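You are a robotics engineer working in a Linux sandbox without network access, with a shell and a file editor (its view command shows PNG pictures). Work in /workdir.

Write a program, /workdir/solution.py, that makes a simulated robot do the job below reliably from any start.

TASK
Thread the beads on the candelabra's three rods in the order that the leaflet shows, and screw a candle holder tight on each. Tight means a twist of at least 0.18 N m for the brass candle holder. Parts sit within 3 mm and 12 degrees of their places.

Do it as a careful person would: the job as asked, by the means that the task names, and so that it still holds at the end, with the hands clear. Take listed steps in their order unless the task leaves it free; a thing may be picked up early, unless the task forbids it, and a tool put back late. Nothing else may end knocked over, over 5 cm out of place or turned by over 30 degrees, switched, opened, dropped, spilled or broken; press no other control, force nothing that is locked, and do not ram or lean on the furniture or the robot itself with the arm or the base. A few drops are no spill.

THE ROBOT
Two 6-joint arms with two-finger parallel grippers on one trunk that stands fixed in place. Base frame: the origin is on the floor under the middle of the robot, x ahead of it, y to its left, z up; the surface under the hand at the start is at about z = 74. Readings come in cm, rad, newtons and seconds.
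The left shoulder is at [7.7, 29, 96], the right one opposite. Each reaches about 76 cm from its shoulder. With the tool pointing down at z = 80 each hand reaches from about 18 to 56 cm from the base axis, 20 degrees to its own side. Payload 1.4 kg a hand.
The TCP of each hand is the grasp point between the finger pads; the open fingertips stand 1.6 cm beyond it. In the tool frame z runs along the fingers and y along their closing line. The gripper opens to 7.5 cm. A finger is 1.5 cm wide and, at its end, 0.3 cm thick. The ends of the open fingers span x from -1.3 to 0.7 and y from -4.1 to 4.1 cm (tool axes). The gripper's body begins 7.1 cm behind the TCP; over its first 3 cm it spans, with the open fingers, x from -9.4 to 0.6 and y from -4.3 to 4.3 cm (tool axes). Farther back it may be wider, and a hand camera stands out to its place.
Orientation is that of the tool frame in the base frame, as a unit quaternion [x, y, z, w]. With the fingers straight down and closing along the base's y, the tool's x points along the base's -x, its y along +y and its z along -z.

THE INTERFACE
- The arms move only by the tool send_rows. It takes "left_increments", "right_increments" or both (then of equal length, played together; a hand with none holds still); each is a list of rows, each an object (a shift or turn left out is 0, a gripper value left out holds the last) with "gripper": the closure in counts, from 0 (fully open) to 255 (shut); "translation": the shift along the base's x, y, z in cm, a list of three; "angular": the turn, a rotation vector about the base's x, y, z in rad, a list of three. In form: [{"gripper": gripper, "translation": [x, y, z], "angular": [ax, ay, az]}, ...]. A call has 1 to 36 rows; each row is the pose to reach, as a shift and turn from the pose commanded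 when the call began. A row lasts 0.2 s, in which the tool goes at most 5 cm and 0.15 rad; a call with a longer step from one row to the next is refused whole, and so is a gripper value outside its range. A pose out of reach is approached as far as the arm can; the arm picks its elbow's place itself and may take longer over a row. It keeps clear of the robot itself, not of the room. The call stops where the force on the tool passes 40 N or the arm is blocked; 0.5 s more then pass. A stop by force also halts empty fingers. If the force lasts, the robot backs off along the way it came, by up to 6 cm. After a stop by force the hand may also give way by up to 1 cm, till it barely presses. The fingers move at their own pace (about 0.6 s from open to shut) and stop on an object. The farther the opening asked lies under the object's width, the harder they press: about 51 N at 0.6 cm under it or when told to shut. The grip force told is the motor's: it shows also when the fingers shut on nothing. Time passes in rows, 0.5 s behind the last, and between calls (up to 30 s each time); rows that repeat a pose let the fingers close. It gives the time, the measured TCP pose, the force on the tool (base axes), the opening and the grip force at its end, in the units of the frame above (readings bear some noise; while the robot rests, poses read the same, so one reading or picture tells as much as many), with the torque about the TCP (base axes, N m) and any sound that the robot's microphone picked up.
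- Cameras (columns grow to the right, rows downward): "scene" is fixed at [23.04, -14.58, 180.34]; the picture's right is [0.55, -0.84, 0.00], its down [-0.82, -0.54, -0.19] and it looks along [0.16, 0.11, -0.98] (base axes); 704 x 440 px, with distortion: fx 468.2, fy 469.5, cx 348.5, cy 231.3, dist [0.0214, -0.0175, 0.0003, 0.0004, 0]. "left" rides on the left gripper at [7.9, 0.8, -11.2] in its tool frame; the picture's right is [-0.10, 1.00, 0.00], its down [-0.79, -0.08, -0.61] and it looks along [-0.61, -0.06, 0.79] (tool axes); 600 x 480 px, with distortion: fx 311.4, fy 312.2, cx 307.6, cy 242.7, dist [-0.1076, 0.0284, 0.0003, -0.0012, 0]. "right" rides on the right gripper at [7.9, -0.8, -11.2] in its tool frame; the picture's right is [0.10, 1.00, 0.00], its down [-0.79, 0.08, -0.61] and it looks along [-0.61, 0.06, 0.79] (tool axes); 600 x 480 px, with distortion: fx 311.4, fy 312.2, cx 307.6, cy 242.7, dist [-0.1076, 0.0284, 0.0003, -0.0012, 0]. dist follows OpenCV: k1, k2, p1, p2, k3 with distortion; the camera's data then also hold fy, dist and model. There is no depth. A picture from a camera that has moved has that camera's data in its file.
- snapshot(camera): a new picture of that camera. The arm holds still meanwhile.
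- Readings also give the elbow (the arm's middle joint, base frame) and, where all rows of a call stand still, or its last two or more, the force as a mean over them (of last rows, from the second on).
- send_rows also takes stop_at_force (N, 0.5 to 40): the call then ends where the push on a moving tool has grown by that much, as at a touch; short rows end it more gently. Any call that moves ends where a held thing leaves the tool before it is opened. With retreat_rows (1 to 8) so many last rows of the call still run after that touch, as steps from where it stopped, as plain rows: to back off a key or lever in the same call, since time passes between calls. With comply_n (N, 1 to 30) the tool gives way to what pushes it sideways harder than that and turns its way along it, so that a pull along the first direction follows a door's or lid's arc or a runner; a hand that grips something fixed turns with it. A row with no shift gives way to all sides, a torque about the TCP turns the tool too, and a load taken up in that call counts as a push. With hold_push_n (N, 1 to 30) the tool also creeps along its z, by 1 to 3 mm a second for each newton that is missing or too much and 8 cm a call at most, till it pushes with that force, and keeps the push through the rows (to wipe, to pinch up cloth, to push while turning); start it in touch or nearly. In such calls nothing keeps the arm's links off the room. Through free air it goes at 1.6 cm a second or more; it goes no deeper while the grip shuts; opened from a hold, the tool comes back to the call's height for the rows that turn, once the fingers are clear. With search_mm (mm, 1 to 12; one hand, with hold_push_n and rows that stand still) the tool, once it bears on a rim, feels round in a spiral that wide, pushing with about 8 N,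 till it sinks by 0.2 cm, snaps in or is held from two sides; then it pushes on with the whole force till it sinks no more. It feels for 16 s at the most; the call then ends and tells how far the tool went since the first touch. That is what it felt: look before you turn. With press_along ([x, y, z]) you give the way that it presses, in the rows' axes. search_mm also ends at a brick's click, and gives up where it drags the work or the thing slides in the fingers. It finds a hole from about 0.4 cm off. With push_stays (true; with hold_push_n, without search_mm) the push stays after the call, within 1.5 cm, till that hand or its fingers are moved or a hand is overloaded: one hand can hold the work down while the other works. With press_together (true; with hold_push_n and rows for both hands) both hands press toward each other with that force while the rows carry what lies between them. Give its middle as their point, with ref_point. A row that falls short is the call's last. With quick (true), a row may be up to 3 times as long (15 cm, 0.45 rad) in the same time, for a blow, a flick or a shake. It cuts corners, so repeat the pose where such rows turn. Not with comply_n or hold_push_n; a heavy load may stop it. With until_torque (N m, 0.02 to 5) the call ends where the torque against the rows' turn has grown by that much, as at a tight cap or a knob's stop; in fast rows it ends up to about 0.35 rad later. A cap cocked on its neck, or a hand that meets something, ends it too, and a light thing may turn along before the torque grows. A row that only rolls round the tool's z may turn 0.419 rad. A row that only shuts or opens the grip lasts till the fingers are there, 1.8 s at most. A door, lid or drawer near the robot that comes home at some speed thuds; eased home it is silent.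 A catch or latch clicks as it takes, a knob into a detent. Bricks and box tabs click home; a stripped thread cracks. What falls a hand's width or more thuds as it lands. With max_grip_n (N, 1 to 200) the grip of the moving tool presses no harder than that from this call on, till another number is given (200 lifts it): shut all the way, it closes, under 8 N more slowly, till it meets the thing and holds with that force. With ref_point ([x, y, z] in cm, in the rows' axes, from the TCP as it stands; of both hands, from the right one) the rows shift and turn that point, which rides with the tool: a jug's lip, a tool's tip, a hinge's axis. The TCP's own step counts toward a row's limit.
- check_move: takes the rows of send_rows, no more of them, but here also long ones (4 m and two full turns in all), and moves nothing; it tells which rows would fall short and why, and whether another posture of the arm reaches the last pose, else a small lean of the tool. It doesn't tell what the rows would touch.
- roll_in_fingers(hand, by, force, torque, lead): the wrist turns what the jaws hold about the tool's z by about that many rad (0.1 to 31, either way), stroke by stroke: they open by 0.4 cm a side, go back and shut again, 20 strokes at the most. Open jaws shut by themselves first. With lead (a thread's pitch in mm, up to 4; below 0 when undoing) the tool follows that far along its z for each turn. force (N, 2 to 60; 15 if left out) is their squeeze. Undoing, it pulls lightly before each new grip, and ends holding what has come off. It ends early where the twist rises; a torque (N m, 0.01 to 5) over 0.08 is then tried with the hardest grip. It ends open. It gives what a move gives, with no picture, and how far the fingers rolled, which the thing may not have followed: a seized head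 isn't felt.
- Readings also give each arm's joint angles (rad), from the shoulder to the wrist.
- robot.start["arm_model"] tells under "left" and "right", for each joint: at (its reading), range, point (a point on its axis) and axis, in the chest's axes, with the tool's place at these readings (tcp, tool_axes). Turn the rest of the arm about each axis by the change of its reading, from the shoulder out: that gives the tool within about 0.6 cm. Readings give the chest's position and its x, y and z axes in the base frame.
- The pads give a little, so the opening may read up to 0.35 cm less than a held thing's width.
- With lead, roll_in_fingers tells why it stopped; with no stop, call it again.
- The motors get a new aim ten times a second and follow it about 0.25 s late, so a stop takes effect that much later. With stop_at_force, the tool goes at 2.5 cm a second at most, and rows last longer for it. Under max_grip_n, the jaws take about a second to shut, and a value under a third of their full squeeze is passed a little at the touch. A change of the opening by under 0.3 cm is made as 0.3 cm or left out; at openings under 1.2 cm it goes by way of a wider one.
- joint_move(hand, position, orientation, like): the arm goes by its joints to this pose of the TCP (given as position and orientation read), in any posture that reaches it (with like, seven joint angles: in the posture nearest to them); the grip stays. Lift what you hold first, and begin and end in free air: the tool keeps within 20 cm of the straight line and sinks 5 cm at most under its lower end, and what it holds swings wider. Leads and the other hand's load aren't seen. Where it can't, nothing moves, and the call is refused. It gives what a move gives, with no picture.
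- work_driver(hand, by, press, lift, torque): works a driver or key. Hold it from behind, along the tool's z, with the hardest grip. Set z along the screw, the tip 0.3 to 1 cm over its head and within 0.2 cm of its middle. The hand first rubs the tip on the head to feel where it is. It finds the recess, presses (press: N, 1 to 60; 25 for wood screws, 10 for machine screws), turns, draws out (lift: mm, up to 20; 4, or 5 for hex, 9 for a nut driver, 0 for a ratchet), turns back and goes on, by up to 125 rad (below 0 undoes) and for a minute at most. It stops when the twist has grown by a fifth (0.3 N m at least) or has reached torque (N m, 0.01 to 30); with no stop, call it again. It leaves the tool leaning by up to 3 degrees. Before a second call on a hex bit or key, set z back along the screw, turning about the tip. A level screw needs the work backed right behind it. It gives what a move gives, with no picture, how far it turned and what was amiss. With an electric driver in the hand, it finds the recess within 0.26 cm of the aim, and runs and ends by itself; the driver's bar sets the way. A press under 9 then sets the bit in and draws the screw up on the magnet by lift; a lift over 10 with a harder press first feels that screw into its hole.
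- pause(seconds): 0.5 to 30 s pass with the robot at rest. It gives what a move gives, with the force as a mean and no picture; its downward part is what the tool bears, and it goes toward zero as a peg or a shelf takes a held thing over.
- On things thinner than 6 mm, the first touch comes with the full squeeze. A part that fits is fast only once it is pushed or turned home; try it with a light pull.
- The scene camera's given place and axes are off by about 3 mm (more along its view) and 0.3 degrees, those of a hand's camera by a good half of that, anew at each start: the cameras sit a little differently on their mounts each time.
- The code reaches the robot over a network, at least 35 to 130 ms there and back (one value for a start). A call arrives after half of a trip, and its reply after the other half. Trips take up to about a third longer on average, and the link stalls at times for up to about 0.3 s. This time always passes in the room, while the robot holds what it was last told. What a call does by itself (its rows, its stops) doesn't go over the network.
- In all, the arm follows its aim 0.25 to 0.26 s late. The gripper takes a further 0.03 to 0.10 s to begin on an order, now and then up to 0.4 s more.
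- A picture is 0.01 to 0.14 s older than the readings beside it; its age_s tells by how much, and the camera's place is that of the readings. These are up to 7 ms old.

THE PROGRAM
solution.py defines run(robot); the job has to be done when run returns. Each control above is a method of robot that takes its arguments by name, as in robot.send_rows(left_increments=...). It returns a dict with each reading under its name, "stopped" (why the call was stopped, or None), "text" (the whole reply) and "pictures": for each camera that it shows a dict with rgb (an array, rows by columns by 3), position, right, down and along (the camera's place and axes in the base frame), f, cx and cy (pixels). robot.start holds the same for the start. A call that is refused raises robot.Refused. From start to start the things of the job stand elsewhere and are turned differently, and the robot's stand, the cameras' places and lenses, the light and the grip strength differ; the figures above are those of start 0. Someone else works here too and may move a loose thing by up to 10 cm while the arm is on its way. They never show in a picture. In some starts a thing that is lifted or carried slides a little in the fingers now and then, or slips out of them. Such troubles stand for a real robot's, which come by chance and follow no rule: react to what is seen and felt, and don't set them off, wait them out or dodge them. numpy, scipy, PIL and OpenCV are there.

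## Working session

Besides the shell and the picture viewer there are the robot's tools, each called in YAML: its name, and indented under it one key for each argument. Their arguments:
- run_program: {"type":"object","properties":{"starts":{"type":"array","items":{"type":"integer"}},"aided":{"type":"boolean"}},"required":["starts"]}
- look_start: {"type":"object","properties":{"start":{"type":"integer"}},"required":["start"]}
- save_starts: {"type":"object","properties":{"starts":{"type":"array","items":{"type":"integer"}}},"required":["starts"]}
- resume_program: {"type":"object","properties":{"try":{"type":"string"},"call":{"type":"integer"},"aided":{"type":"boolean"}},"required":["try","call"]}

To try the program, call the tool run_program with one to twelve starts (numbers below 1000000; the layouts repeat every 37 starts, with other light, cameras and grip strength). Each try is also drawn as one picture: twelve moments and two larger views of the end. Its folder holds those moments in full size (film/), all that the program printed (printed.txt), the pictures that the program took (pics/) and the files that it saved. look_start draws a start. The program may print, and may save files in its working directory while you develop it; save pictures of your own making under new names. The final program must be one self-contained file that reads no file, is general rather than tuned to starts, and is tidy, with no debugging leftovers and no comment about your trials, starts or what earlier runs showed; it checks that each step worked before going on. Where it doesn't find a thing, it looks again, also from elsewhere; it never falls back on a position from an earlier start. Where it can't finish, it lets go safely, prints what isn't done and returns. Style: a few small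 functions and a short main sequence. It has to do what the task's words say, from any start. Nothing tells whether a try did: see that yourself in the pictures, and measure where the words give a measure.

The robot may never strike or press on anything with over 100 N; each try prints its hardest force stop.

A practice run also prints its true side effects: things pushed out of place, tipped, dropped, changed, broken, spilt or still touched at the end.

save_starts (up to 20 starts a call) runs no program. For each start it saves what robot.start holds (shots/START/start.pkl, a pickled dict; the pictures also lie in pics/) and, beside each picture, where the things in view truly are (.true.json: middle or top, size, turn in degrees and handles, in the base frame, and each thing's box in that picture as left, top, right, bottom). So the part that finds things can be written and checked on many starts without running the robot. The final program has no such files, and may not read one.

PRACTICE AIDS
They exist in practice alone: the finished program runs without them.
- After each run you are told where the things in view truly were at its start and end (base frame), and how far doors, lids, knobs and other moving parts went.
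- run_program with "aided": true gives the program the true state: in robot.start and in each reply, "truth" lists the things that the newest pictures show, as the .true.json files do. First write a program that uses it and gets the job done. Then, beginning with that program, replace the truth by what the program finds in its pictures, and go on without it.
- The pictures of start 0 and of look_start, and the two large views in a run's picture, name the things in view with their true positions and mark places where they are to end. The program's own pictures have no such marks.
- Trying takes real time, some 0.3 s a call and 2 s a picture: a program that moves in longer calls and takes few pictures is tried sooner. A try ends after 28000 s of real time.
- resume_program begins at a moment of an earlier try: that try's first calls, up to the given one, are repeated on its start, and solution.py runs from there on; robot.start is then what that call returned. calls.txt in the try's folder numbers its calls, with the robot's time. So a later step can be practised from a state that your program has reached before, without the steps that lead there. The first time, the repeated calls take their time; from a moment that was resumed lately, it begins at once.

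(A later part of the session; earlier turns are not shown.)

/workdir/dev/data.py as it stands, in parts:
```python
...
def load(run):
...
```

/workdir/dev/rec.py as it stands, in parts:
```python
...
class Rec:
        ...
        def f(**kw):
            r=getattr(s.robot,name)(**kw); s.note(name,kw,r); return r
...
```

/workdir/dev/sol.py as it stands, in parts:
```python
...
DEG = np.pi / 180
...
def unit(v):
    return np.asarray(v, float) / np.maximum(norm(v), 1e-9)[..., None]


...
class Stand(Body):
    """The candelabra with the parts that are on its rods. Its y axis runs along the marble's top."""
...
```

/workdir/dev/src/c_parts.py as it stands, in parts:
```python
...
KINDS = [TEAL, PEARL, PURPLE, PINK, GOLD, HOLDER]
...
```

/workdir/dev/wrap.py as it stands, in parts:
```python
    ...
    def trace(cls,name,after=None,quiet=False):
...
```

```bash
cd /workdir/dev; cat src/a_core.py src/d_fit.py
```

```text
"""Thread the beads on the candelabra's rods and screw the candle holders tight.

Lengths are in cm, angles in rad, and places in the robot's base frame.
"""
import contextlib
import copy
import itertools
from operator import itemgetter

import cv2
import numpy as np
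from scipy.ndimage import gaussian_filter1d, maximum_filter1d
from scipy.optimize import least_squares
from scipy.spatial.distance import cdist
from scipy.spatial.transform import Rotation

UP = np.array([0.0, 0.0, 1.0])
DEG = np.pi / 180


class Trouble(Exception):
    """A step did not work."""


def norm(v):
    return np.linalg.norm(v, axis=-1)


def unit(v):
    return np.asarray(v, float) / np.maximum(norm(v), 1e-9)[..., None]


def rotation(vector):
    vector = np.array(vector, float)
    return Rotation.from_rotvec(vector.reshape(-1, 3)).as_matrix().reshape(vector.shape + (3,))


def about(axis, angle):
    """Rotation matrices about the x (0), y (1) or z (2) axis."""
    i, j = (axis + 1) % 3, (axis + 2) % 3
    R = np.zeros(np.shape(angle) + (3, 3))
    R[..., axis, axis] = 1
    R[..., i, i] = R[..., j, j] = np.cos(angle)
    R[..., j, i] = np.sin(angle)
    R[..., i, j] = -R[..., j, i]
    return R


def axes_along(axis):
    """The least rotation that turns the z axis to this direction."""
    return about(2, bearing(axis)) @ about(1, np.arccos(np.clip(axis[..., 2], -1, 1))) @ about(2, -bearing(axis))


def apply(R, v):
    return np.einsum("...ij,...j->...i", R, np.asarray(v, float))


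def inverse(R):
    return np.swapaxes(R, -1, -2)


def bearing(v):
    return np.arctan2(v[..., 1], v[..., 0])


def wrap(angle):
    return (angle + np.pi) % (2 * np.pi) - np.pi


# ---------------------------------------------------------------- the arms' geometry

SIDE = {"left": 1, "right": -1}
FINGERS_DOWN = np.diag([-1.0, 1.0, -1.0])
UPPER_ARM, FOREARM, WRIST, HAND = 26.4, np.hypot(24.5, 6.0), 7.4, np.array([4.4, 0.0, 16.63])
ELBOW_SKEW = np.arctan2(6.0, 24.5)
JOINT_RANGE = np.array([[-1.9, 1.9], [-1.2, 1.9], [0.25, 2.55], [-1.42, 1.42], [-1.35, 1.35], [-1.9, 1.9]])
JOINT_STIFFNESS = np.array([8000.0, 8000.0, 8000.0, 1000.0, 1000.0, 1000.0])  # N cm / rad
CAMERA_MOUNT = {"left": ([7.818, 0.600, -11.205], [-0.4966, -0.5476, 1.6016]),
                "right": ([7.834, -0.784, -11.222], [-0.5338, -0.4842, 1.4155])}
FINGERTIPS = np.array([[0.55, -3.88, 1.3], [0.55, 3.88, 1.3]])
PLAIN_POSTURE = np.array([0.0, 0.5, 1.6, 0.8, 0.0, 0.0])
USUAL_ERRORS = np.array([[0, 0.007, 0, 0, 0, 0, -0.03, 0.04, 0, 0.002, -0.0195, 0, 0, 0.08, 0],  # their means and spreads
                         [0.018, 0.008, 0.008] + [0.05] * 3 + [0.1] * 3 + [0.005, 0.005, 0.018] + [0.2] * 3])


def tool(heading, lean):
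    """The tool's axes with the fingers leaning from straight down toward a heading."""
    return about(2, heading) @ about(1, -np.asarray(lean)) @ FINGERS_DOWN


def way_out(R):
    """The direction in which the fingers leave a part: between straight up and back along themselves."""
    return unit(UP - R[..., 2])


class Linkage:
    """An arm's joints: yaw, lift, bend, pitch, sway and roll."""

    def __init__(self, shoulder=(0, 0, 0)):
        self.shoulder = np.array(shoulder, float)

    def links(self, q):
        """Elbow, forearm's end, wrist, wrist axes, TCP and tool axes for joint angles q."""
        yaw, lift, bend, pitch, sway, roll = np.moveaxis(np.asarray(q, float), -1, 0)
        plane = about(2, yaw)
        elbow = self.shoulder + apply(plane, [2.0, 0, 0]) + apply(plane @ about(1, lift), UPPER_ARM * UP)
        end = elbow + apply(plane @ about(1, lift + bend), FOREARM * UP)
        axes = plane @ about(1, lift + bend + ELBOW_SKEW + pitch - np.pi)
        wrist = end - apply(axes, WRIST * UP)
        R = axes @ about(0, sway) @ about(2, roll) @ FINGERS_DOWN
        return elbow, end, wrist, axes, wrist + apply(R, HAND), R

    def pose(self, q):
        return self.links(q)[4:]

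    def joints(self, p, R):
        """Joint angles for tool poses; out of reach the elbow's angle is negative."""
        w = p - apply(R, HAND) - self.shoulder
        yaw = bearing(w)
        M = about(2, -yaw) @ R @ FINGERS_DOWN
        nod, sway = np.arctan2(M[..., 0, 2], M[..., 2, 2]), -np.arcsin(np.clip(M[..., 1, 2], -1, 1))
        out, up = norm(w[..., :2]) - 2.0 + WRIST * np.sin(nod), w[..., 2] + WRIST * np.cos(nod)
        cosine = (out ** 2 + up ** 2 - UPPER_ARM ** 2 - FOREARM ** 2) / (2 * UPPER_ARM * FOREARM)
        bend = np.where(cosine > 1, 1 - cosine, np.arccos(np.clip(cosine, -1, 1)))
        lift = np.arctan2(out, up) - np.arctan2(FOREARM * np.sin(bend), UPPER_ARM + FOREARM * np.cos(bend))
        pitch = nod + np.pi - lift - bend - ELBOW_SKEW
        return np.stack([yaw, lift, bend, pitch, sway, np.arctan2(M[..., 1, 0], M[..., 1, 1])], -1)

    def balls(self, q, hand):
        """Centres (postures, balls, 3) and radii of the hand's balls, the wrist and the forearm."""
        elbow, end, wrist, axes, p, R = self.links(np.atleast_2d(q))
        arm = [wrist + apply(axes, [6.3, 0, 2.3])] + [end + t * (elbow - end) for t in np.linspace(0, 1, 6)]
        centres = np.concatenate([p[:, None] + hand[:, :3] @ inverse(R), np.stack(arm, 1)], 1)
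        return centres, np.r_[hand[:, 3], np.full(len(arm), 4.6)]


def joint_room(q):
    """How far the tightest joint is from the end of its range."""
    return np.minimum(q - JOINT_RANGE[:, 0], JOINT_RANGE[:, 1] - q).min(-1)


def sag(q):
    """How far the joints give under the arm's weight beyond what the motors read."""
    _, lift, bend, pitch, sway, _ = np.moveaxis(np.asarray(q, float), -1, 0)
    nod = lift + bend + ELBOW_SKEW + pitch - np.pi
    hand = -np.sin(nod) * (0.8 + 0.6 * np.cos(sway))
    fore = hand + 5.2 * np.sin(lift + bend)
    torques = [0 * nod, fore + 8.3 * np.sin(lift), fore, hand, -0.6 * np.sin(sway) * np.cos(nod), 0 * nod]
    return np.stack(torques, -1) * [0, 0.0007, 0.001, 0.006, 0.012, 0]


def hand_balls(hand, opening):
    """The gripper and its camera as balls (x, y, z, radius) in the tool's axes."""
    ribs = [((0.45, 1.25, 0.16), (-0.3, -5.0, 1.0)), ((0.0, 1.33, 0.16), (-2.3, -4.8, 0.9)),
            ((-0.4, 1.42, 0.16), (-4.2, -4.4, 0.8)), ((-5.0, -4.9, 0.8), (-8.8, -5.6, 0.6))]
    x, z, r = np.vstack([np.add(a, np.outer(np.linspace(0, 1, 8) ** 1.5, np.subtract(b, a))) for a, b in ribs]).T
    fingers = [np.c_[x, side * (opening / 2 + r), z, r] for side in (-1, 1)]
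    rail = [(x, y, -7.1, 1.5) for x in np.linspace(-7.9, -0.9, 5) for y in np.linspace(-2.8, 2.8, 5)]
    motor = [(-4.4, 0, z, 3.2) for z in (-10.5, -13.0, -16.0)]
    stalk = [(x, 0, -12.4, 0.6) for x in range(-1, 8)] + [(8.8, 0.7 * SIDE[hand], -12.2, 1.55)]
    return np.vstack(fingers + [rail, motor, stalk])


# ---------------------------------------------------------------- obstacles and routes

def box(middle, half, axes=np.eye(3)):
    return np.array(middle, float), axes, np.array(half, float)


class Obstacles:
    """Boxes (middle, axes, half sizes) and balls (x, y, z, radius) that an arm keeps away from."""

    def __init__(self, linkage, boxes, balls):
        self.linkage, self.boxes, self.balls = linkage, boxes, np.reshape(balls, (-1, 4))

    def distance(self, points):
        flat = points.reshape(-1, 3)
        least = (cdist(flat, self.balls[:, :3]) - self.balls[:, 3]).min(1, initial=50.0)
        for middle, axes, half in self.boxes:
            d = np.abs((flat - middle) @ axes) - half
            least = np.minimum(least, norm(np.maximum(d, 0)) + np.minimum(d.max(1), 0))
        return least.reshape(points.shape[:-1])

    def gap(self, q, balls):
        """The least gap between the arm and the obstacles in each posture; -9 past a joint's range."""
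        q = np.asarray(q)
        gaps, valid = np.full(q.shape[:-1], -9.0), joint_room(q) >= 0
        if valid.any():
            centres, radii = self.linkage.balls(q[valid], balls)
            gaps[valid] = (self.distance(centres) - radii).min(1)
        return gaps


def postures_between(a, b, step=3.5, swing=0.12):
    """Postures after a up to b, so close that the tool shifts by step and turns by swing at most."""
    p, R = Linkage().pose(np.linspace(a, b, 9))
    turned = Rotation.from_matrix(R[1:] @ inverse(R[:-1])).magnitude()
    count = int(8 * max(norm(np.diff(p, axis=0)).max() / step, turned.max() / swing)) + 1
    return np.linspace(a, b, count + 1)[1:]


def route(start, goal, obstacles, balls, gap=1.5):
    """Postures to pass on a free way from start to goal, by two detours at most."""
    start = np.clip(start, *JOINT_RANGE.T)
    ends, end_gaps = obstacles.linkage.pose([start, goal])[0], obstacles.gap([start, goal], balls)

    def free(a, b):
        way = postures_between(a, b, 1.5, 0.08)
        near_ends = (end_gaps - 0.4 + 0.15 * cdist(obstacles.linkage.pose(way)[0], ends)).min(1)
        return (obstacles.gap(way, balls) >= np.minimum(gap, near_ends)).all()

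    def effort(a, b):
        return norm((a - b) * [3.0, 3.0, 2.0, 1.5, 1.0, 0.7])

    if free(start, goal):
        return [goal]
    random = np.random.default_rng(0)
    stops = start + random.uniform(0, 1, (600, 1)) * (goal - start)
    stops += random.uniform(0.1, 0.7, (600, 1)) * (random.normal(size=(600, 6)) * 0.7 - [0, 0.7, 0, 0, 0, 0])
    stops = stops[obstacles.gap(stops, balls) > 2.5]
    firsts, lasts = [], []
    for stop in stops[np.argsort(effort(start, stops) + effort(stops, goal))]:
        first, last = free(start, stop), free(stop, goal)
        if first and last:
            return [stop, goal]
        pairs = [(stop, b) for b in lasts[-5:] if first] + [(a, stop) for a in firsts[-5:] if last]
        for a, b in pairs:
            if free(a, b):
                return [a, b, goal]
        firsts += [stop] * int(first)
        lasts += [stop] * int(last)
    raise Trouble("found no free way for the arm")


# ---------------------------------------------------------------- fitting outlines to pictures

class Outline:
    """The rim of a convex piece as a camera sees it."""

    def __init__(self, view, points, colour):
        self.eye, self.colour = view.p, colour
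        self.axes = axes_along(unit(points.mean(0) - view.p))
        hull = cv2.convexHull(np.float32(self.flat(points)), returnPoints=False)[:, 0]
        corners = points[np.r_[hull, hull[0]]]
        self.corners = self.flat(corners)
        lengths = np.r_[0, np.cumsum(norm(np.diff(self.corners, axis=0)))]
        stations = np.arange(1, lengths[-1], 2.5)
        self.points, ahead = (np.transpose([np.interp(s, lengths, c) for c in corners.T]) for s in (stations, stations + 0.5))
        self.normals = unit(view.project(ahead) - view.project(self.points)) @ [[0, -1], [1, 0]]

    def flat(self, points):
        local = (points - self.eye) @ self.axes
        return 310 * local[:, :2] / np.maximum(local[:, 2:], 0.01)

    def covers(self, points, margin=2.0):
        normals = unit(np.diff(self.corners, axis=0)) @ [[0, -1], [1, 0]]
        return (self.flat(points) @ normals.T - (self.corners[:-1] * normals).sum(1)).max(1) < margin


def edge_profiles(view, colour, pixels, normals, reach):
    """In half-pixel steps along each normal: the picture's slope, and its clearness as that colour's rim."""
    places = pixels[:, None] + np.arange(-reach - 2.5, reach + 2.6, 0.5)[:, None] * normals[:, None]
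    slope = norm(gaussian_filter1d(sample(view.rgb, places), 1.4, axis=1, order=1))[:, 5:-5] / np.exp(view.arm.wood[1])
    like = sample(view.like(colour), places) / 255
    return slope, slope / 0.025 * np.clip(0.3 + like[:, :-10] - 0.7 * like[:, 10:], 0.03, 1)


def nearest_edges(slope, clearness):
    """The offset in pixels of the likeliest edge in each profile, and how clear it is: 0 to 1."""
    before, at, after = slope[:, :-2], slope[:, 1:-1], slope[:, 2:]
    steps = (np.arange(at.shape[1]) - at.shape[1] // 2) / 2
    clearness = clearness[:, 1:-1] * (at >= before) * (at > after)
    best = np.arange(len(at)), (np.sqrt(clearness) * (1.6 - abs(steps) / steps[-1])).argmax(1)
    offsets = steps + np.clip(0.25 * (after - before) / np.maximum(2 * at - before - after, 1e-6), -0.25, 0.25)
    return offsets[best], np.minimum(clearness[best], 1)


def common_shift(normals, clearness):
    """The shift in the picture that puts most of an outline on edges, as offsets along its normals."""
    reach = clearness.shape[1] // 4
    shifts = np.mgrid[-reach:reach + 1, -reach:reach + 1].reshape(2, -1).T
    offsets = shifts[norm(shifts) <= reach] @ normals.T
    votes = np.sqrt(np.minimum(clearness, 3))[np.arange(len(normals)), np.int32(2 * (offsets + reach) + 0.5)].sum(1)
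    return offsets[(votes * (1 - 0.15 * (offsets ** 2).max(1) / reach ** 2)).argmax()], np.ones(len(normals))


class Body:
    """Convex pieces, as (points, colour), at a pose p, R with the covariance of its shift and turn."""

    def __init__(self, pieces, p, R, spread):
        self.pieces, self.p, self.R = pieces, np.array(p, float), R
        self.cov = np.diag(np.square(spread))

    def doubt(self, shift, turn):
        """Allow for a further shift and turn of unknown direction."""
        self.cov = self.cov + np.diag(np.r_[shift * np.ones(3), turn * np.ones(3)] ** 2)

    def outlines(self, view):
        return [Outline(view, self.p + points @ self.R.T, colour) for points, colour in self.pieces]

    def rim(self, view, reach, hiding):
        """Points and normals of the outline in plain sight, and the edge profiles across them."""
        outlines, found = self.outlines(view), []
        for outline in outlines:
            free = view.shows(outline.points)
            for other in outlines + list(hiding):
                if other is not outline and other.colour != "marble":
                    free &= ~other.covers(outline.points)
            if free.any():
                points, normals = outline.points[free], outline.normals[free]
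                found.append((points, normals, *edge_profiles(view, outline.colour, view.project(points), normals, reach)))
        return [np.concatenate(column) for column in zip(*found)]

    def fit(self, view, least, search=12, hiding=()):
        """Take the pose that a picture shows, and tell what share of the outline then lies on clear edges.

        Under the least share the pose stays as it was, and the answer is 0.
        """
        near, far = copy.copy(self), copy.copy(self)
        best, share = near, near.draw_to_edges(view, 4, hiding)
        if share < 0.8:
            best, share = max((best, share), (far, far.draw_to_edges(view, search, hiding) - 0.05), key=itemgetter(1))
        if share < least:
            return 0.0
        self.p, self.R, self.cov = best.p, best.R, best.cov
        return share

    def draw_to_edges(self, view, search, hiding):
        before, moved = np.linalg.inv(self.cov), np.zeros(6)
        for stage, reach in enumerate((search, 5, 3, 2.5)):
            found = self.rim(view, reach, hiding)
            if not found or len(found[0]) < 10:
                return 0.0
            points, normals, slope, clearness = found
            offsets, clearness = nearest_edges(slope, clearness) if stage else common_shift(normals, clearness)
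            pull = ((view.project(points + 0.01 * np.eye(3)[:, None]) - view.project(points)) * normals).sum(-1).T / 0.01
            J, step = np.c_[pull, np.cross(points - self.p, pull)], np.zeros(6)
            for width in np.geomspace(reach, reach / 3, 5):
                weights = clearness / (1 + ((offsets - J @ step) / width) ** 2) ** 2
                knowledge = before + J.T * weights @ J
                step = np.linalg.solve(knowledge, J.T @ (weights * offsets) - before @ moved)
            moved += step
            self.p, self.R = self.p + step[:3], rotation(step[3:]) @ self.R
        self.cov = np.linalg.inv(knowledge)
        return np.mean(clearness * (abs(offsets - J @ step) < 1))


class Part(Body):
    def __init__(self, kind, p, axis):
        super().__init__([(piece, kind.colour) for piece in kind.pieces], p, axes_along(axis), [0.25] * 3 + [0.04] * 3)
        self.kind = kind

    @property
    def axis(self):
        return self.R[:, 2]

    @property
    def upright(self):
        return self.kind.tilt(self.axis) < 14 * DEG

    def moved(self, p, R):
        """The part in other axes, or carried to another pose."""
        part, turn = copy.copy(self), np.kron(np.eye(2), R)
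        part.p, part.R, part.cov = p + R @ self.p, R @ self.R, turn @ self.cov @ turn.T
        return part

    def centre_in_fingers(self):
        """In the tool's axes: the pads hold a part midway between them, and square to them."""
        if abs(self.axis[1]) < 0.7 and self.kind not in (TEAL, PEARL):
            self.R = axes_along(unit(self.axis * [1, 0, 1]))
        free = np.array([1, 0, 1, 1, 1, 1])
        self.p, self.cov = self.p * free[:3], self.cov * np.outer(free, free) + np.diag(1 - free) * 0.03 ** 2

    def hole_contrast(self, view):
        """For each of the AXES: how much darker the picture is where a bead's hole would be than round it."""
        facing = AXES @ unit(view.p - self.p)
        ends = AXES * np.sign(facing)[:, None]
        rings = apply(axes_along(ends)[:, None], np.vstack([0.2 * COMPASS[::2], 0.56 * COMPASS[::2]]))
        levels = np.log(sample(view.rgb, view.project((self.p + self.kind.top * ends)[:, None] + rings)).sum(-1) + 20)
        contrast = np.percentile(levels[:, 8:], 25, axis=1) - levels[:, :8].mean(1)
        return np.clip(contrast, -0.3, 0.7) * (abs(facing) > 0.25) * (self.kind is not HOLDER)


def examine(seen, group, place, level):
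    """The part that a group of blobs shows, and how well its outline agrees with the pictures."""
    kind = seen.kind_of(group)
    group = sorted(group, key=lambda blob: norm(seen.views[seen.view[blob]].p - place))[:6]
    views = [seen.views[i] for i in seen.view[group]]
    eyes = np.array([view.p for view in views])
    weights = 1 / np.maximum(norm(eyes - place), 20)
    matches, middles = map(np.array, zip(*[seen.shape_match(blob, place) for blob in group]))

    def fitted(index):
        guesses = [Part(kind, middle, AXES[index]) for middle in middles[:, index]]
        return np.median([guess.draw_to_edges(view, 7, ()) for guess, view in zip(guesses, views)]), guesses

    agreement, guesses = fitted((weights @ matches).argmax())
    axis = AXES[(weights @ (matches + [3 * guess.hole_contrast(view) for guess, view in zip(guesses, views)])).argmax()]
    if agreement < 0.7 and fitted(0)[0] > agreement + 0.08:
        (agreement, guesses), axis = fitted(0), UP
    axis = UP if kind.tilt(axis) < 19 * DEG else axis
    rays = unit([guess.p for guess in guesses] - eyes)
    place = meeting_points(eyes, rays, np.zeros(len(rays), int), level + kind.reach(-axis[2]), 2e-3)[0]
    place[2] = level + kind.reach(-axis[2])
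    return Part(kind, place, axis), agreement
```

```bash
cd /workdir/dev; cat t14.py; python3 t14.py 025 | head -120; cat tr.sh; cat ../solution.py; ls ../runs | tail -30; df -h /workdir | tail -1
```

```text
from data import *
import re
np.set_printoptions(precision=2,suppress=True,linewidth=200)
rows=[]
for d in sorted(glob.glob('/workdir/runs/%s_*'%sys.argv[1])):
    run=os.path.basename(d); fits=pickle.load(open(d+'/fits.pkl','rb')); KN={k.name[:4]:k for k in KINDS}
    for line in open(d+'/trace.txt'):
        w=line.split()
        if w[1] in('start_holder','thread'): rod=int(w[3]); hl=w[4]
        if w[1]=='feel_down' and w[4]!='-0.10,':
            n=int(w[0]); F=[f for f in fits if f['n']==n]
            if len(F)<2: rows.append(('-',float(w[2]),run,n,hl)); continue
            h,s=F[:2]; p,R=h['pose']; k=KN[h['name']]; ax=R@h['R'][:,2]; ax*=np.sign(ax[2])
            e=p+R@h['p']+k.bottom*ax-(s['p']+s['R']@Stand.TIPS[rod]); los=-unit(R[:,0]*[1,1,0])
            rows.append((h['name'],round(-e[2],2),float(w[2]),run,n,hl,np.array([e@los,e@R[:,1]]),'tilt %.1f'%(np.arccos(ax[2])/DEG),' '.join(w[-3:])))
for r in sorted([r for r in rows if r[0]=='cand'],key=lambda r:r[1]): print(*r[1:])
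print([r[1:] for r in rows if r[0]=='-'])
for k in ('gold','teal','pink','pear','purp'):
    E=np.array([r[6] for r in rows if r[0]==k]); print(k,E.mean(0),E.std(0),min(r[1] for r in rows if r[0]==k))
0.17 0.3 025_start12 744 h14/l40 [ 0.41 -0.06] tilt 4.2 [1.5, -2.6, 6.6]
0.23 0.34 025_start30 1168 h14/l40 [0.18 0.03] tilt 0.3 [-2.0, 1.6, 2.2]
0.24 0.27 025_start34 798 h14/l34 [ 0.16 -0.1 ] tilt 5.1 [-1.3, 1.0, 3.9]
0.26 0.34 025_start30 838 h75/l44 [ 0.31 -0.08] tilt 2.9 [1.1, -1.2, 4.7]
0.28 0.42 025_start31 913 h67/l39 [ 0.27 -0.08] tilt 3.9 [2.4, -0.5, 4.5]
0.33 0.44 025_start12 762 h14/l40 [ 0.35 -0.08] tilt 4.8 [-1.9, 1.2, 3.3]
0.33 0.3 025_start34 1107 h75/l45 [ 0.02 -0.03] tilt 0.2 [0.0, -1.2, 5.4]
0.37 0.47 025_start8 740 h14/l38 [ 0.21 -0.05] tilt 1.2 [0.0, -2.6, 7.3]
0.38 0.47 025_start30 936 h52/l41 [0.16 0.04] tilt 0.1 [0.4, -1.9, 5.1]
0.42 0.49 025_start35 938 h52/l23 [0.21 0.01] tilt 2.4 [-0.4, 1.0, 4.2]
0.43 0.48 025_start31 768 h14/l44 [0.41 0.04] tilt 1.4 [-4.0, 2.0, 3.7]
0.43 0.49 025_start32 809 h75/l34 [0.21 0.05] tilt 0.8 [-2.0, -0.6, 4.1]
0.43 0.49 025_start32 929 h82/l40 [0.21 0.01] tilt 1.8 [0.3, -0.7, 4.0]
0.45 0.48 025_start29 726 h14/l38 [0.27 0.01] tilt 1.0 [-2.8, 2.4, -0.8]
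0.45 0.5 025_start5 839 h75/l29 [0.07 0.03] tilt 0.6 [-6.7, -2.8, 1.4]
0.47 0.5 025_start34 946 h67/l34 [0.34 0.1 ] tilt 2.5 [-4.1, -0.7, 0.8]
0.48 0.5 025_start31 1006 h52/l29 [0.23 0.06] tilt 2.0 [0.6, 0.8, 1.5]
0.48 0.49 025_start5 706 h14/l35 [0.33 0.04] tilt 2.2 [-5.8, 3.6, 1.8]
0.49 0.46 025_start11 754 h7/l34 [ 0.32 -0.02] tilt 2.0 [4.6, -5.7, 6.6]
0.5 0.5 025_start2 857 h67/l28 [0.22 0.02] tilt 1.7 [-2.4, -0.9, -0.7]
0.5 0.5 025_start30 712 h22/l35 [ 0.39 -0.01] tilt 1.6 [3.1, -1.3, 1.6]
0.5 0.51 025_start8 990 h82/l36 [0.31 0.02] tilt 0.6 [-0.4, -0.2, -0.3]
0.51 0.54 025_start12 900 h67/l33 [0.35 0.08] tilt 1.8 [2.8, -0.3, 0.3]
0.51 0.5 025_start2 731 h14/l33 [ 0.36 -0.02] tilt 2.0 [-4.9, 7.4, -1.3]
0.52 0.5 025_start12 1029 h75/l44 [0.34 0.01] tilt 1.4 [-7.8, -3.0, -1.7]
0.52 0.5 025_start32 679 h14/l34 [ 0.34 -0.04] tilt 1.9 [-2.6, 2.2, 0.0]
0.53 0.56 025_start11 1006 h75/l31 [ 0.18 -0.  ] tilt 0.8 [-0.7, -0.8, -0.3]
0.53 0.49 025_start35 774 h75/l34 [0.2  0.04] tilt 1.1 [-1.6, -0.5, 3.2]
0.54 0.5 025_start29 858 h67/l28 [0.29 0.02] tilt 2.1 [-0.1, 0.1, -0.8]
0.54 0.56 025_start29 1024 h75/l41 [0.27 0.03] tilt 0.3 [5.9, 1.2, 2.9]
0.54 0.48 025_start5 1009 h7/l39 [0.07 0.  ] tilt 0.1 [2.5, -3.1, 2.2]
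0.55 0.53 025_start2 988 h7/l43 [ 0.27 -0.  ] tilt 1.0 [4.1, -6.2, 2.8]
0.55 0.64 025_start31 1230 h75/l46 [0.31 0.02] tilt 0.5 [1.9, -0.6, 0.8]
0.57 0.56 025_start11 878 h67/l27 [0.21 0.08] tilt 1.3 [-1.0, 0.4, 2.2]
0.57 0.49 025_start35 1047 h67/l35 [0.31 0.02] tilt 0.4 [4.8, 0.5, 4.4]
0.61 0.59 025_start8 868 h0/l18 [0.16 0.06] tilt 1.9 [2.5, -2.8, 2.0]
[(0.18, '025_start12', 731, 'h14/l40'), (0.23, '025_start18', 690, 'h-29/l52'), (0.26, '025_start18', 1037, 'h-29/l52'), (0.13, '025_start18', 1058, 'h-29/l52'), (0.16, '025_start18', 1089, 'h-29/l52'), (0.24, '025_start18', 1111, 'h-29/l52'), (0.02, '025_start34', 771, 'h14/l34'), (0.05, '025_start34', 784, 'h14/l34'), (0.1, '025_start34', 1074, 'h75/l45'), (0.03, '025_start34', 1091, 'h75/l45'), (0.17, '025_start35', 97, 'h29/l17'), (0.1, '025_start35', 714, 'h22/l43'), (0.1, '025_start35', 731, 'h22/l43'), (0.18, '025_start35', 910, 'h52/l23'), (0.23, '025_start35', 923, 'h52/l23'), (0.25, '025_start5', 984, 'h7/l39'), (0.19, '025_start5', 998, 'h7/l39'), (0.14, '025_start8', 644, 'h37/l32'), (0.03, '025_start8', 661, 'h37/l32')]
gold [ 0.07 -0.01] [0.14 0.07] 0.96
teal [ 0.18 -0.02] [0.07 0.06] 0.98
pink [0.13 0.  ] [0.09 0.06] 0.95
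pear [0.12 0.01] [0.07 0.05] 0.91
purp [ 0.08 -0.01] [0.06 0.05] 0.97
#!/bin/bash
awk -v a=$2 -v b=$3 '$1>=a && $1<=b' /workdir/runs/$1/trace.txt | cut -c1-${4:-170}
import sys; sys.path.insert(0,'/workdir/dev')
import wrap
def run(robot): wrap.go(robot)
022_start27
022_start3
022_start33
022_start36
022_start7
023_start27
024_start10
024_start13
024_start16
024_start17
024_start20
024_start21
024_start24
024_start26
024_start28
024_start4
024_start6
024_start9
025_start11
025_start12
025_start18
025_start2
025_start29
025_start30
025_start31
025_start32
025_start34
025_start35
025_start5
025_start8
/dev/vda        252G  6.5G   75G   8% /
```

```bash
cd /workdir/dev; cat > t23.py <<'EOF'
from data import *
np.set_printoptions(precision=2,suppress=True,linewidth=200)
KN={k.name[:4]:k for k in KINDS}
seqs=[]
def off(h,s,rod):
    p,R=h['pose']; k=KN[h['name']]; ax=R@h['R'][:,2]; ax*=np.sign(ax[2])
    e=p+R@h['p']+k.bottom*ax-(s['p']+s['R']@Stand.TIPS[rod]); los=-unit(R[:,0]*[1,1,0])
    return np.array([e@los,e@R[:,1],-e[2],np.arcsin(ax@los)/DEG,np.arcsin(ax@R[:,1])/DEG])
for pre in sys.argv[1:]:
  for d in sorted(glob.glob('/workdir/runs/%s_*'%pre)):
    run=os.path.basename(d); fits=pickle.load(open(d+'/fits.pkl','rb'))
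    for line in open(d+'/trace.txt'):
        w=line.split()
        if w[1] in('start_holder','thread'): rod=int(w[3]); cur=[run,w[0],w[1],w[4],[]]; seqs.append(cur)
        if w[1]=='feel_down' and w[4]!='-0.10,':
            n=int(w[0]); m=max(f['n'] for f in fits if f['n']<n-1); F=[f for f in fits if f['n']==m]; G=[f for f in fits if f['n']==n]
            cur[4].append((float(w[2]),F[0]['name'],off(*F[:2],rod) if len(F)>1 else None,off(*G[:2],rod) if len(G)>1 else None))
from collections import Counter
for t in ('start_holder','thread'): print(t,Counter(len(s[4]) for s in seqs if s[2]==t))
for s in seqs:
    if len(s[4])>1:
        print(*s[:4])
        for x in s[4]: print('   ',*x)
A=np.array([np.r_[s[4][0][2],s[4][0][3]] for s in seqs if s[2]=='start_holder' and len(s[4])==1 and s[4][0][3] is not None])
print(A.mean(0),A.std(0))
EOF
python3 t23.py 022 024 025; sed -n 1,60p src/c_parts.py
```

```text
start_holder Counter({1: 91, 3: 9, 6: 3, 0: 2, 2: 2})
thread Counter({1: 595, 2: 6, 3: 6, 6: 1})
022_start19 152 thread h-37/l53
    0.36 gold [ 0.07  0.03 -0.44  1.25 -0.21] None
    1.4 gold [ 0.3  -0.18 -0.76  1.3  -0.14] [ 0.3   0.01  1.52  0.92 -0.15]
022_start25 179 thread h-7/l17
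    0.42 teal [ 0.   -0.04 -0.37 -0.34  0.68] None
    1.05 teal [ 0.32 -0.04 -0.56 -0.63  0.98] [ 0.33 -0.02  1.1  -0.79  1.13]
022_start25 389 thread h-29/l22
    0.38 pear [ 0.13  0.17 -0.42 -0.15 -0.1 ] None
    1.04 pear [ 0.38  0.02 -0.53 -0.64 -0.24] [ 0.37 -0.02  1.1  -0.5  -0.28]
022_start3 810 thread h-37/l47
    0.64 gold [ 0.15 -0.08 -0.32  0.64 -0.03] None
    1.24 gold [ 0.25 -0.06 -0.48  0.47  0.23] [ 0.24 -0.02  1.17  0.01  0.14]
022_start36 581 thread h22/l32
    0.17 purp [-0.05 -0.03 -0.37  0.09 -0.1 ] None
    0.24 purp [ 0.3  -0.2  -0.63 -0.1   0.03] None
    1.21 purp [-0.22 -0.07 -0.38 -0.12  0.18] [ 0.02 -0.    1.14 -0.89 -0.13]
024_start13 931 start_holder h0/l41
    0.33 cand [ 0.22 -0.02 -0.54  0.32 -0.32] [ 0.25 -0.03  0.2  -0.51 -0.24]
    0.38 cand [ 0.35 -0.   -0.49 -0.71 -0.15] [ 0.29 -0.04  0.24 -0.64 -0.2 ]
    0.33 cand [-0.07 -0.11 -0.44 -1.86 -0.14] [ 0.42 -0.06  0.26 -1.72 -0.47]
024_start17 898 start_holder h0/l46
    0.34 cand [ 0.23 -0.04 -0.53  0.16  0.2 ] [ 0.15 -0.01  0.2  -0.04  0.05]
    -0.02 cand [ 0.38  0.05 -0.58 -1.43  0.18] None
    0.33 cand [ 0.04  0.02 -0.58 -2.21  0.16] [ 0.33 -0.01  0.23 -1.49 -0.24]
    0.33 cand [ 0.18  0.14 -0.74 -1.11  0.08] [ 0.29 -0.01  0.22 -1.07  0.05]
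    0.0 cand [ 0.5  -0.07 -0.52 -1.07  0.06] None
    0.02 cand [-0.11  0.07 -0.49 -1.48  0.07] None
024_start17 996 start_holder h-22/l45
    0.3 cand [ 0.16 -0.04 -0.54 -0.01  0.06] [ 0.13 -0.04  0.21 -0.2  -0.03]
    -0.09 cand [ 0.35 -0.01 -0.46 -1.4  -0.03] None
    0.22 cand [ 0.15 -0.07 -0.84 -2.19  0.18] None
    0.25 cand [ 0.2   0.01 -0.35 -1.77  0.13] None
    -0.11 cand [ 0.6  -0.04 -0.42 -1.16  0.06] None
    0.25 cand [-0.28  0.07 -0.35 -0.7  -0.06] None
024_start17 1097 start_holder h-45/l44
    0.33 cand [ 0.17  0.05 -0.52 -0.76  0.07] [ 0.22 -0.03  0.23 -0.8  -0.01]
    -0.1 cand [ 0.44  0.04 -0.23 -0.75 -0.04] None
    0.34 cand [ 0.07 -0.   -0.55 -1.31  0.11] [ 0.28 -0.    0.27 -1.27 -0.16]
024_start21 941 start_holder h75/l34
    0.25 cand [ 0.2   0.12 -0.39  0.18  0.17] None
    0.08 cand [ 0.48 -0.   -0.6  -0.01  0.24] None
    0.42 cand [-0.04  0.12 -0.43  0.41  0.07] [ 0.09  0.04  0.29 -0.12 -0.09]
024_start21 1103 start_holder h14/l34
    0.27 cand [ 0.2   0.   -0.58 -2.43 -0.31] None
    0.33 cand [ 0.49  0.03 -0.57 -2.68  0.16] [ 0.39  0.01  0.29 -2.18 -0.26]
024_start26 960 start_holder h75/l42
    0.09 cand [ 0.23  0.03 -0.45 -1.13  0.22] None
    0.47 cand [ 0.38  0.   -0.43 -1.15  0.23] [ 0.45 -0.01  0.4  -1.38  0.14]
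024_start28 879 start_holder h75/l45
    0.19 cand [ 0.13  0.13 -0.42  0.6   0.6 ] None
    0.15 cand [ 0.31  0.11 -0.33  0.8   0.59] None
    0.42 cand [-0.02  0.1  -0.63  0.63  0.66] [ 0.13  0.06  0.48 -0.32  0.32]
024_start28 1107 start_holder h14/l48
    0.28 cand [ 0.12 -0.06 -0.41 -0.48 -0.57] None
    -0.05 cand [ 0.37  0.   -0.48 -1.36 -0.27] None
    0.27 cand [ 0.   -0.05 -0.6  -1.29 -0.3 ] None
    0.35 cand [ 0.28 -0.08 -0.56 -1.46 -0.14] [ 0.31 -0.03  0.2  -0.72 -0.29]
    -0.01 cand [ 0.61  0.04 -0.52 -1.14 -0.32] None
    0.01 cand [-0.15  0.05 -0.5  -0.78 -0.24] None
024_start4 348 thread h37/l32
    0.06 pink [ 0.06 -0.05 -0.58 -0.44  0.  ] None
    0.0 pink [ 0.21  0.14 -0.41 -0.33 -0.24] None
    1.42 pink [-0.19 -0.09 -0.43 -0.08  0.01] [-0.09 -0.02  1.4  -0.39 -0.03]
024_start4 600 thread h37/l37
    0.2 purp [ 0.11 -0.13 -0.47  0.13  0.12] None
    0.02 purp [ 0.18  0.05 -0.53  0.56 -0.07] None
    1.21 purp [-0.05  0.01 -0.39  0.8  -0.08] [-0.09 -0.1   1.21  0.88  0.15]
024_start6 413 thread h29/l37
    0.15 pear [ 0.04 -0.   -0.44  0.6  -0.22] None
    0.24 pear [ 0.24 -0.01 -0.62  1.1  -0.27] None
    1.16 pear [-0.1   0.05 -0.7   0.98 -0.3 ] [ 0.05 -0.04  1.1   1.16 -0.35]
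025_start12 716 start_holder h14/l40
    0.18 cand [ 0.38  0.   -0.42 -2.55 -0.18] None
    0.3 cand [ 0.58 -0.02 -0.58 -3.4  -0.18] [ 0.41 -0.06  0.17 -4.17 -0.14]
    0.44 cand [ 0.08 -0.07 -0.44 -3.72 -0.15] [ 0.35 -0.08  0.33 -4.83 -0.51]
025_start18 671 thread h-29/l52
    0.23 pink [ 0.1   0.05 -0.32  0.99 -0.04] None
    1.09 pink [ 0.37  0.09 -0.6   0.48 -0.17] [ 0.42 -0.02  1.    0.43  0.06]
025_start18 1018 thread h-29/l52
    0.26 gold [ 0.08 -0.09 -0.52  2.43 -0.06] None
    0.13 gold [ 0.22  0.1  -0.57  4.17 -0.19] None
    1.6 gold [-0.1  -0.09 -0.8   3.67 -0.25] [-0.65  0.23  1.59  5.7   0.12]
    0.16 gold [ 0.06  0.02 -0.5   3.49 -0.06] None
    0.24 gold [ 0.4  -0.07 -0.45  3.9   0.04] None
    1.02 gold [-0.28  0.06 -0.39  3.63  0.02] [-0.4  -0.    1.04  4.22 -0.2 ]
025_start34 754 start_holder h14/l34
    0.02 cand [ 0.09  0.09 -0.44 -1.53 -0.08] None
    0.05 cand [ 0.55  0.04 -0.41 -3.37 -0.11] None
    0.27 cand [ 0.02 -0.12 -0.42 -3.84 -0.12] [ 0.16 -0.1   0.24 -5.14 -0.38]
025_start34 1057 start_holder h75/l45
    0.1 cand [ 0.17  0.05 -0.47  0.66  0.18] None
    0.03 cand [ 0.34  0.09 -0.81  0.78  0.26] None
    0.3 cand [-0.07  0.07 -0.65  0.73  0.19] [ 0.02 -0.03  0.33 -0.06  0.07]
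025_start35 78 thread h29/l17
    0.17 gold [ 0.07 -0.06 -0.4  -0.81 -0.  ] None
    1.21 gold [ 0.18 -0.09 -0.46 -1.03 -0.06] [ 0.17 -0.    1.22 -1.1  -0.16]
025_start35 695 thread h22/l43
    0.1 gold [ 0.08  0.01 -0.41 -0.45 -0.08] None
    0.1 gold [ 0.21  0.04 -0.28 -0.31 -0.01] None
    1.19 gold [-0.13 -0.09 -0.46 -0.57  0.05] [ 0.01 -0.01  1.12 -0.66  0.01]
025_start35 893 start_holder h52/l23
    0.18 cand [ 0.11  0.04 -0.43 -1.68  0.09] None
    0.23 cand [ 0.43 -0.08 -0.47 -1.85  0.14] None
    0.49 cand [-0.01  0.03 -0.52 -2.67  0.24] [ 0.21  0.01  0.42 -2.39  0.01]
025_start5 965 start_holder h7/l39
    0.25 cand [ 0.18  0.04 -0.76  0.4  -0.69] None
    0.19 cand [ 0.24 -0.08 -0.53  0.72 -0.56] None
    0.48 cand [-0.01 -0.01 -0.39  0.78 -0.46] [ 0.07  0.    0.54 -0.06 -0.45]
025_start8 626 thread h37/l32
    0.14 pink [ 0.11  0.01 -0.45 -0.46 -0.1 ] None
    0.03 pink [ 0.28 -0.   -0.47 -0.31 -0.  ] None
    1.05 pink [-0.09  0.13 -0.6  -0.28 -0.04] [-0.1  -0.04  1.05 -0.44  0.11]
[ 0.18  0.03 -0.45 -1.26  0.02  0.23 -0.    0.44 -1.42  0.  ] [0.11 0.07 0.09 1.14 0.28 0.09 0.05 0.1  0.9  0.26]


# ---------------------------------------------------------------- the parts and their outlines

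def ball_profile(radius, half):
    angles = np.linspace(-1, 1, 13) * np.arcsin(half / radius)
    return np.c_[radius * np.cos(angles), radius * np.sin(angles)]


def turned(profile):
    """Points on a convex solid, from the (radius, height) pairs of its side."""
    r, h = np.transpose(profile)[..., None]
    around = np.linspace(0, 2 * np.pi, 48, endpoint=False)
    return np.stack([r * np.cos(around), r * np.sin(around), h + 0 * around], -1).reshape(-1, 3)


class Kind:
    """A sort of part: its colour, its convex pieces round the z axis, and its size in pictures."""

    def __init__(self, name, colour, size, *profiles):
        self.name, self.colour, self.size = name, colour, size
        self.pieces = [turned(profile) for profile in profiles]
        self.points = np.vstack(self.pieces)
        self.bottom, self.top = self.points[:, 2].min(), self.points[:, 2].max()
        self.radius, self.width = self.points[:, 0].max(), 2 * self.pieces[-1][:, 0].max()
        self.side = np.vstack(profiles)
        self.bulk = norm(self.side).max()

    def reach(self, cosine):
        """How far the part reaches in a direction at this cosine to its axis."""
        cosine = np.asarray(cosine)[..., None]
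        return (self.side[:, 0] * np.sqrt(np.maximum(1 - cosine ** 2, 0)) + self.side[:, 1] * cosine).max(-1)

    def tilt(self, axis):
        """How far an axis is from upright; either end of a bead may be up."""
        return np.arccos(np.clip(axis[..., 2] if self is HOLDER else abs(axis[..., 2]), -1, 1))


BARREL = np.linspace(-1, 1, 9)
TEAL = Kind("teal bead", "teal", 1.6, ball_profile(1.6, 1.5))
PEARL = Kind("pearl", "pale", 1.17, ball_profile(1.2, 1.07))
PURPLE = Kind("purple bead", "purple", 1.1, np.c_[1.0 - 0.32 * BARREL ** 2, 1.3 * BARREL])
PINK = Kind("pink bead", "pink", 1.22, [(0.75, -0.9), (1.3, -0.33), (1.3, 0.33), (0.75, 0.9)])
GOLD = Kind("gold spacer", "gold", 0.92, [(0.8, -0.55), (0.95, -0.4), (0.95, 0.4), (0.8, 0.55)])
HOLDER = Kind("candle holder", "gold", 2.1, [(1.02, -2.0), (1.02, -0.85)],
              [(1.02, -0.85), (2.0, -0.5), (2.0, -0.35)], [(1.3, -0.4), (1.3, 1.8)])
KINDS = [TEAL, PEARL, PURPLE, PINK, GOLD, HOLDER]
LEFT, MIDDLE, RIGHT = range(3)
LEAFLET = [(GOLD, [LEFT, MIDDLE, RIGHT]), (TEAL, [LEFT, RIGHT]), (PURPLE, [MIDDLE]),
           (PINK, [LEFT, RIGHT]), (PEARL, [LEFT, MIDDLE, RIGHT]), (TEAL, [MIDDLE]),
           (PURPLE, [LEFT, RIGHT]), (PEARL, [MIDDLE]), (PINK, [MIDDLE]), (GOLD, [MIDDLE]),
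           (HOLDER, [LEFT, RIGHT, MIDDLE])]
STEPS = [(kind, rod) for kind, rods in LEAFLET for rod in rods]
TABLE, MAT, MARBLE = 74.0, 75.1, 77.1
COMPASS = about(2, np.linspace(0, 2 * np.pi, 16, endpoint=False))[:, :, 0]
AXES = np.vstack([about(2, np.linspace(0, 2 * np.pi, int(50 * np.sin(tilt)) + 1, endpoint=False)) @ about(1, tilt) @ UP
                  for tilt in np.linspace(0, np.pi, 25)])  # directions all round, the upright one first


def patches(like):
```

```bash
cd /workdir/dev; cat rec.py; cat data.py | head -30; cat > t24.py <<'EOF'
from data import *
import rec
np.set_printoptions(precision=2,suppress=True,linewidth=200)
rows=[]
for pre in sys.argv[1:]:
  for d in sorted(glob.glob('/workdir/runs/%s_*'%pre)):
    print(d, [f for f in os.listdir(d) if not f.startswith('state')]); break
EOF
python3 t24.py 025; ./tr.sh 025_start30 820 860; ./tr.sh 025_start31 900 930
```

```text
"""a recording stand-in for the robot"""
import pickle,numpy as np,time
class Rec:
    def __init__(s,robot):
        s.robot=robot; s.start=robot.start; s.Refused=robot.Refused; s.log=[]; s.note('start',{},robot.start)
    def note(s,name,kw,r):
        d={k:v for k,v in r.items() if k not in('pictures','arm_model')}
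        d['pictures']={c:{a:b for a,b in p.items() if a!='rgb'} for c,p in r.get('pictures',{}).items()}
        s.log.append(dict(n=len(s.log),name=name,kw=kw,r=d,real=time.time()))
    def __getattr__(s,name):
        def f(**kw):
            r=getattr(s.robot,name)(**kw); s.note(name,kw,r); return r
        return f
    def save(s): pickle.dump(s.log,open('log.pkl','wb'))
import pickle,glob,os,cv2,numpy as np,sys
sys.path.insert(0,'/workdir/dev')
import sol
from sol import *
np.set_printoptions(precision=3,suppress=True,linewidth=200)
def readlog(d): return pickle.load(open(f'/workdir/runs/{d}/log.pkl','rb'))
class Dummy: pass
def load(run):
    L=readlog(run); r=Dummy(); r.start=L[0]['r']; arms={h:Arm(r,h) for h in SIDE}; V=[]
    F={c:sorted(glob.glob(f'/workdir/runs/{run}/pics/*_{c}.png'),key=lambda f:int(os.path.basename(f).split('_')[0])) for c in('left','right','scene')}
    n={c:sum(c in e['r']['pictures'] for e in L) for c in F}
    last=None
    for e in L:
        if 'time_s' in e['r']: last=e['r']
        for c,p in e['r']['pictures'].items():
            if e['name']=='start' and len(F[c])<n[c]: continue
            f=F[c].pop(0)
            if c=='scene' or e['name']=='start': continue
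            v=View(arms[c],dict(p,rgb=cv2.imread(f)[...,::-1].copy())); v.truth=e['r'].get('truth'); v.file=f; v.n=e['n']; v.last=last; V.append(v)
    return arms,V,L
def sheet(ims,cols,name,scale=1):
    h,w=ims[0].shape[:2]
    ims=[cv2.resize(i,(w,h)) if i.shape[:2]!=(h,w) else i for i in ims]
    while len(ims)%cols: ims.append(np.zeros_like(ims[0]))
    m=np.vstack([np.hstack(ims[i:i+cols]) for i in range(0,len(ims),cols)])
    if scale!=1: m=cv2.resize(m,None,fx=scale,fy=scale,interpolation=cv2.INTER_CUBIC if scale>1 else cv2.INTER_AREA)
    cv2.imwrite('/workdir/pics/'+name+'.png',m[...,::-1])
def kind(n): return [k for k in ('teal','pearl','purple','pink','gold','base','holder',n) if k in n][0]
RUNS=sorted([os.path.basename(d) for d in glob.glob('/workdir/runs/01[56]_*')],key=lambda r:int(r.split('start')[1]))
def calibrated(run):
/workdir/runs/025_start11 ['film', 'calls.txt', 'solution.py', 'fits.pkl', 'trace.txt', 'printed.txt', 'sol_used.txt', 'pics', 'log.pkl', 'film.png']
 820     fit cand* 0.76 [0.76 0.76] [0.77 0.02 1.54] moved [-0.    0.02  0.03] turn 0.3
 820     fit stand 0.84  [50.34  5.81 77.17] moved [-0.21 -0.1   0.2 ] turn 0.0
 825     fit cand* 0.80  [0.74 0.03 1.58] moved [-0.03  0.03  0.05] turn 0.5
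 825     fit stand 0.84  [50.51  5.67 77.18] moved [ 0.16 -0.14  0.  ] turn 0.2
 827     fit cand* 0.79 [0.79 0.8 ] [0.73 0.02 1.6 ] moved [-0.01  0.02  0.01] turn 0.1
 827     fit stand 0.86  [50.5   5.57 77.2 ] moved [-0.01 -0.1   0.02] turn 0.1
 829     fit cand* 0.78 [0.78 0.78] [0.7  0.02 1.64] moved [-0.03  0.02  0.05] turn 0.3
 829     fit stand 0.85  [50.51  5.53 77.2 ] moved [ 0.01 -0.04  0.  ] turn 0.0
 838     feel_down 0.34 of 0.48, off [0.08 0.02] F [1.1, -1.2, 4.7]
 839     fit cand* 0.85  [0.7  0.03 1.64] moved [ 0.    0.03 -0.  ] turn 0.2
 839     fit stand 0.83  [50.49  5.54 77.13] moved [-0.02  0.01 -0.07] turn 0.0
 845     fit stand 0.79 [0.79 0.79] [50.45  5.78 77.1 ] moved [-0.04  0.24 -0.03] turn 0.5
 845     fit cand 0.00 [0.31 0.36] [51.17 -2.03 90.07] moved [0. 0. 0.] turn 0.0
 847     fit stand 0.86  [50.66  5.55 77.05] moved [ 0.21 -0.24 -0.05] turn 0.1
 847     fit cand 0.00 [0.24 0.24] [51.37 -2.29 90.01] moved [0. 0. 0.] turn 0.0
 849     fit stand 0.86  [50.54  5.73 77.03] moved [-0.11  0.18 -0.02] turn 0.2
 849     fit cand 0.00 [0.27 0.27] [51.31 -2.13 89.98] moved [0. 0. 0.] turn 0.0
 849    is_on False
 849    !! TROUBLE the candle holder is not seen on its rod
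 849   recover cand 2
 851     fit stand 0.88  [50.56  5.77 77.03] moved [ 0.02  0.05 -0.01] turn 0.2
 851     fit cand 0.00 [0.3  0.29] [51.36 -2.1  89.96] moved [0. 0. 0.] turn 0.0
 853     fit stand 0.88  [50.5   5.77 77.06] moved [-0.06 -0.    0.03] turn 0.0
 853     fit cand 0.00 [0.27 0.27] [51.3  -2.11 89.98] moved [0. 0. 0.] turn 0.0
 855     fit stand 0.87  [50.47  5.72 77.1 ] moved [-0.04 -0.05  0.04] turn 0.1
 855     fit cand 0.00 [0.31 0.31] [51.26 -2.15 90.03] moved [0. 0. 0.] turn 0.0
 855    is_on False
 855    survey
 901     fit cand* 0.82  [0.43 0.04 1.82] moved [-0.01  0.04  0.02] turn 0.5
 901     fit stand 0.84  [53.11 -4.27 77.14] moved [ 0.02 -0.06  0.05] turn 0.1
 904     fit cand* 0.84  [0.43 0.04 1.82] moved [0.   0.04 0.  ] turn 0.4
 904     fit stand 0.82  [53.06 -4.24 77.15] moved [-0.05  0.03  0.01] turn 0.0
 913     feel_down 0.42 of 0.48, off [0.02 0.04] F [2.4, -0.5, 4.5]
 914     fit cand* 0.87  [0.43 0.04 1.83] moved [-0.    0.04  0.01] turn 0.2
 914     fit stand 0.78 [0.78 0.78] [53.   -4.13 77.02] moved [-0.06  0.11 -0.13] turn 0.0
 917      HEARD thud
 920     fit stand 0.79 [0.79 0.79] [53.21 -4.22 76.89] moved [ 0.21 -0.09 -0.12] turn 0.1
 920     fit cand 0.00 [0.25 0.34] [ 53.36 -12.05  89.87] moved [0. 0. 0.] turn 0.0
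 922     fit stand 0.85  [53.28 -4.37 76.92] moved [ 0.07 -0.15  0.03] turn 0.1
 922     fit cand 0.00 [0.25 0.25] [ 53.43 -12.19  89.91] moved [0. 0. 0.] turn 0.0
 924     fit stand 0.86  [53.24 -4.19 76.83] moved [-0.04  0.18 -0.09] turn 0.2
 924     fit cand 0.00 [0.23 0.23] [ 53.37 -12.06  89.79] moved [0. 0. 0.] turn 0.0
 924    is_on False
 924    !! TROUBLE the candle holder is not seen on its rod
 924   recover cand 2
 926     fit stand 0.86  [53.24 -4.2  76.9 ] moved [ 0.   -0.01  0.07] turn 0.1
 926     fit cand 0.00 [0.21 0.26] [ 53.36 -12.09  89.85] moved [0. 0. 0.] turn 0.0
 928     fit stand 0.88  [53.19 -4.13 76.95] moved [-0.05  0.07  0.05] turn 0.1
 928     fit cand 0.00 [0.33 0.36] [ 53.34 -12.03  89.89] moved [0. 0. 0.] turn 0.0
 930     fit stand 0.90  [53.13 -4.2  76.96] moved [-0.06 -0.07  0.01] turn 0.2
 930     fit cand 0.00 [0.3 0.3] [ 53.32 -12.11  89.9 ] moved [0. 0. 0.] turn 0.0
 930    is_on False
 930    survey
```

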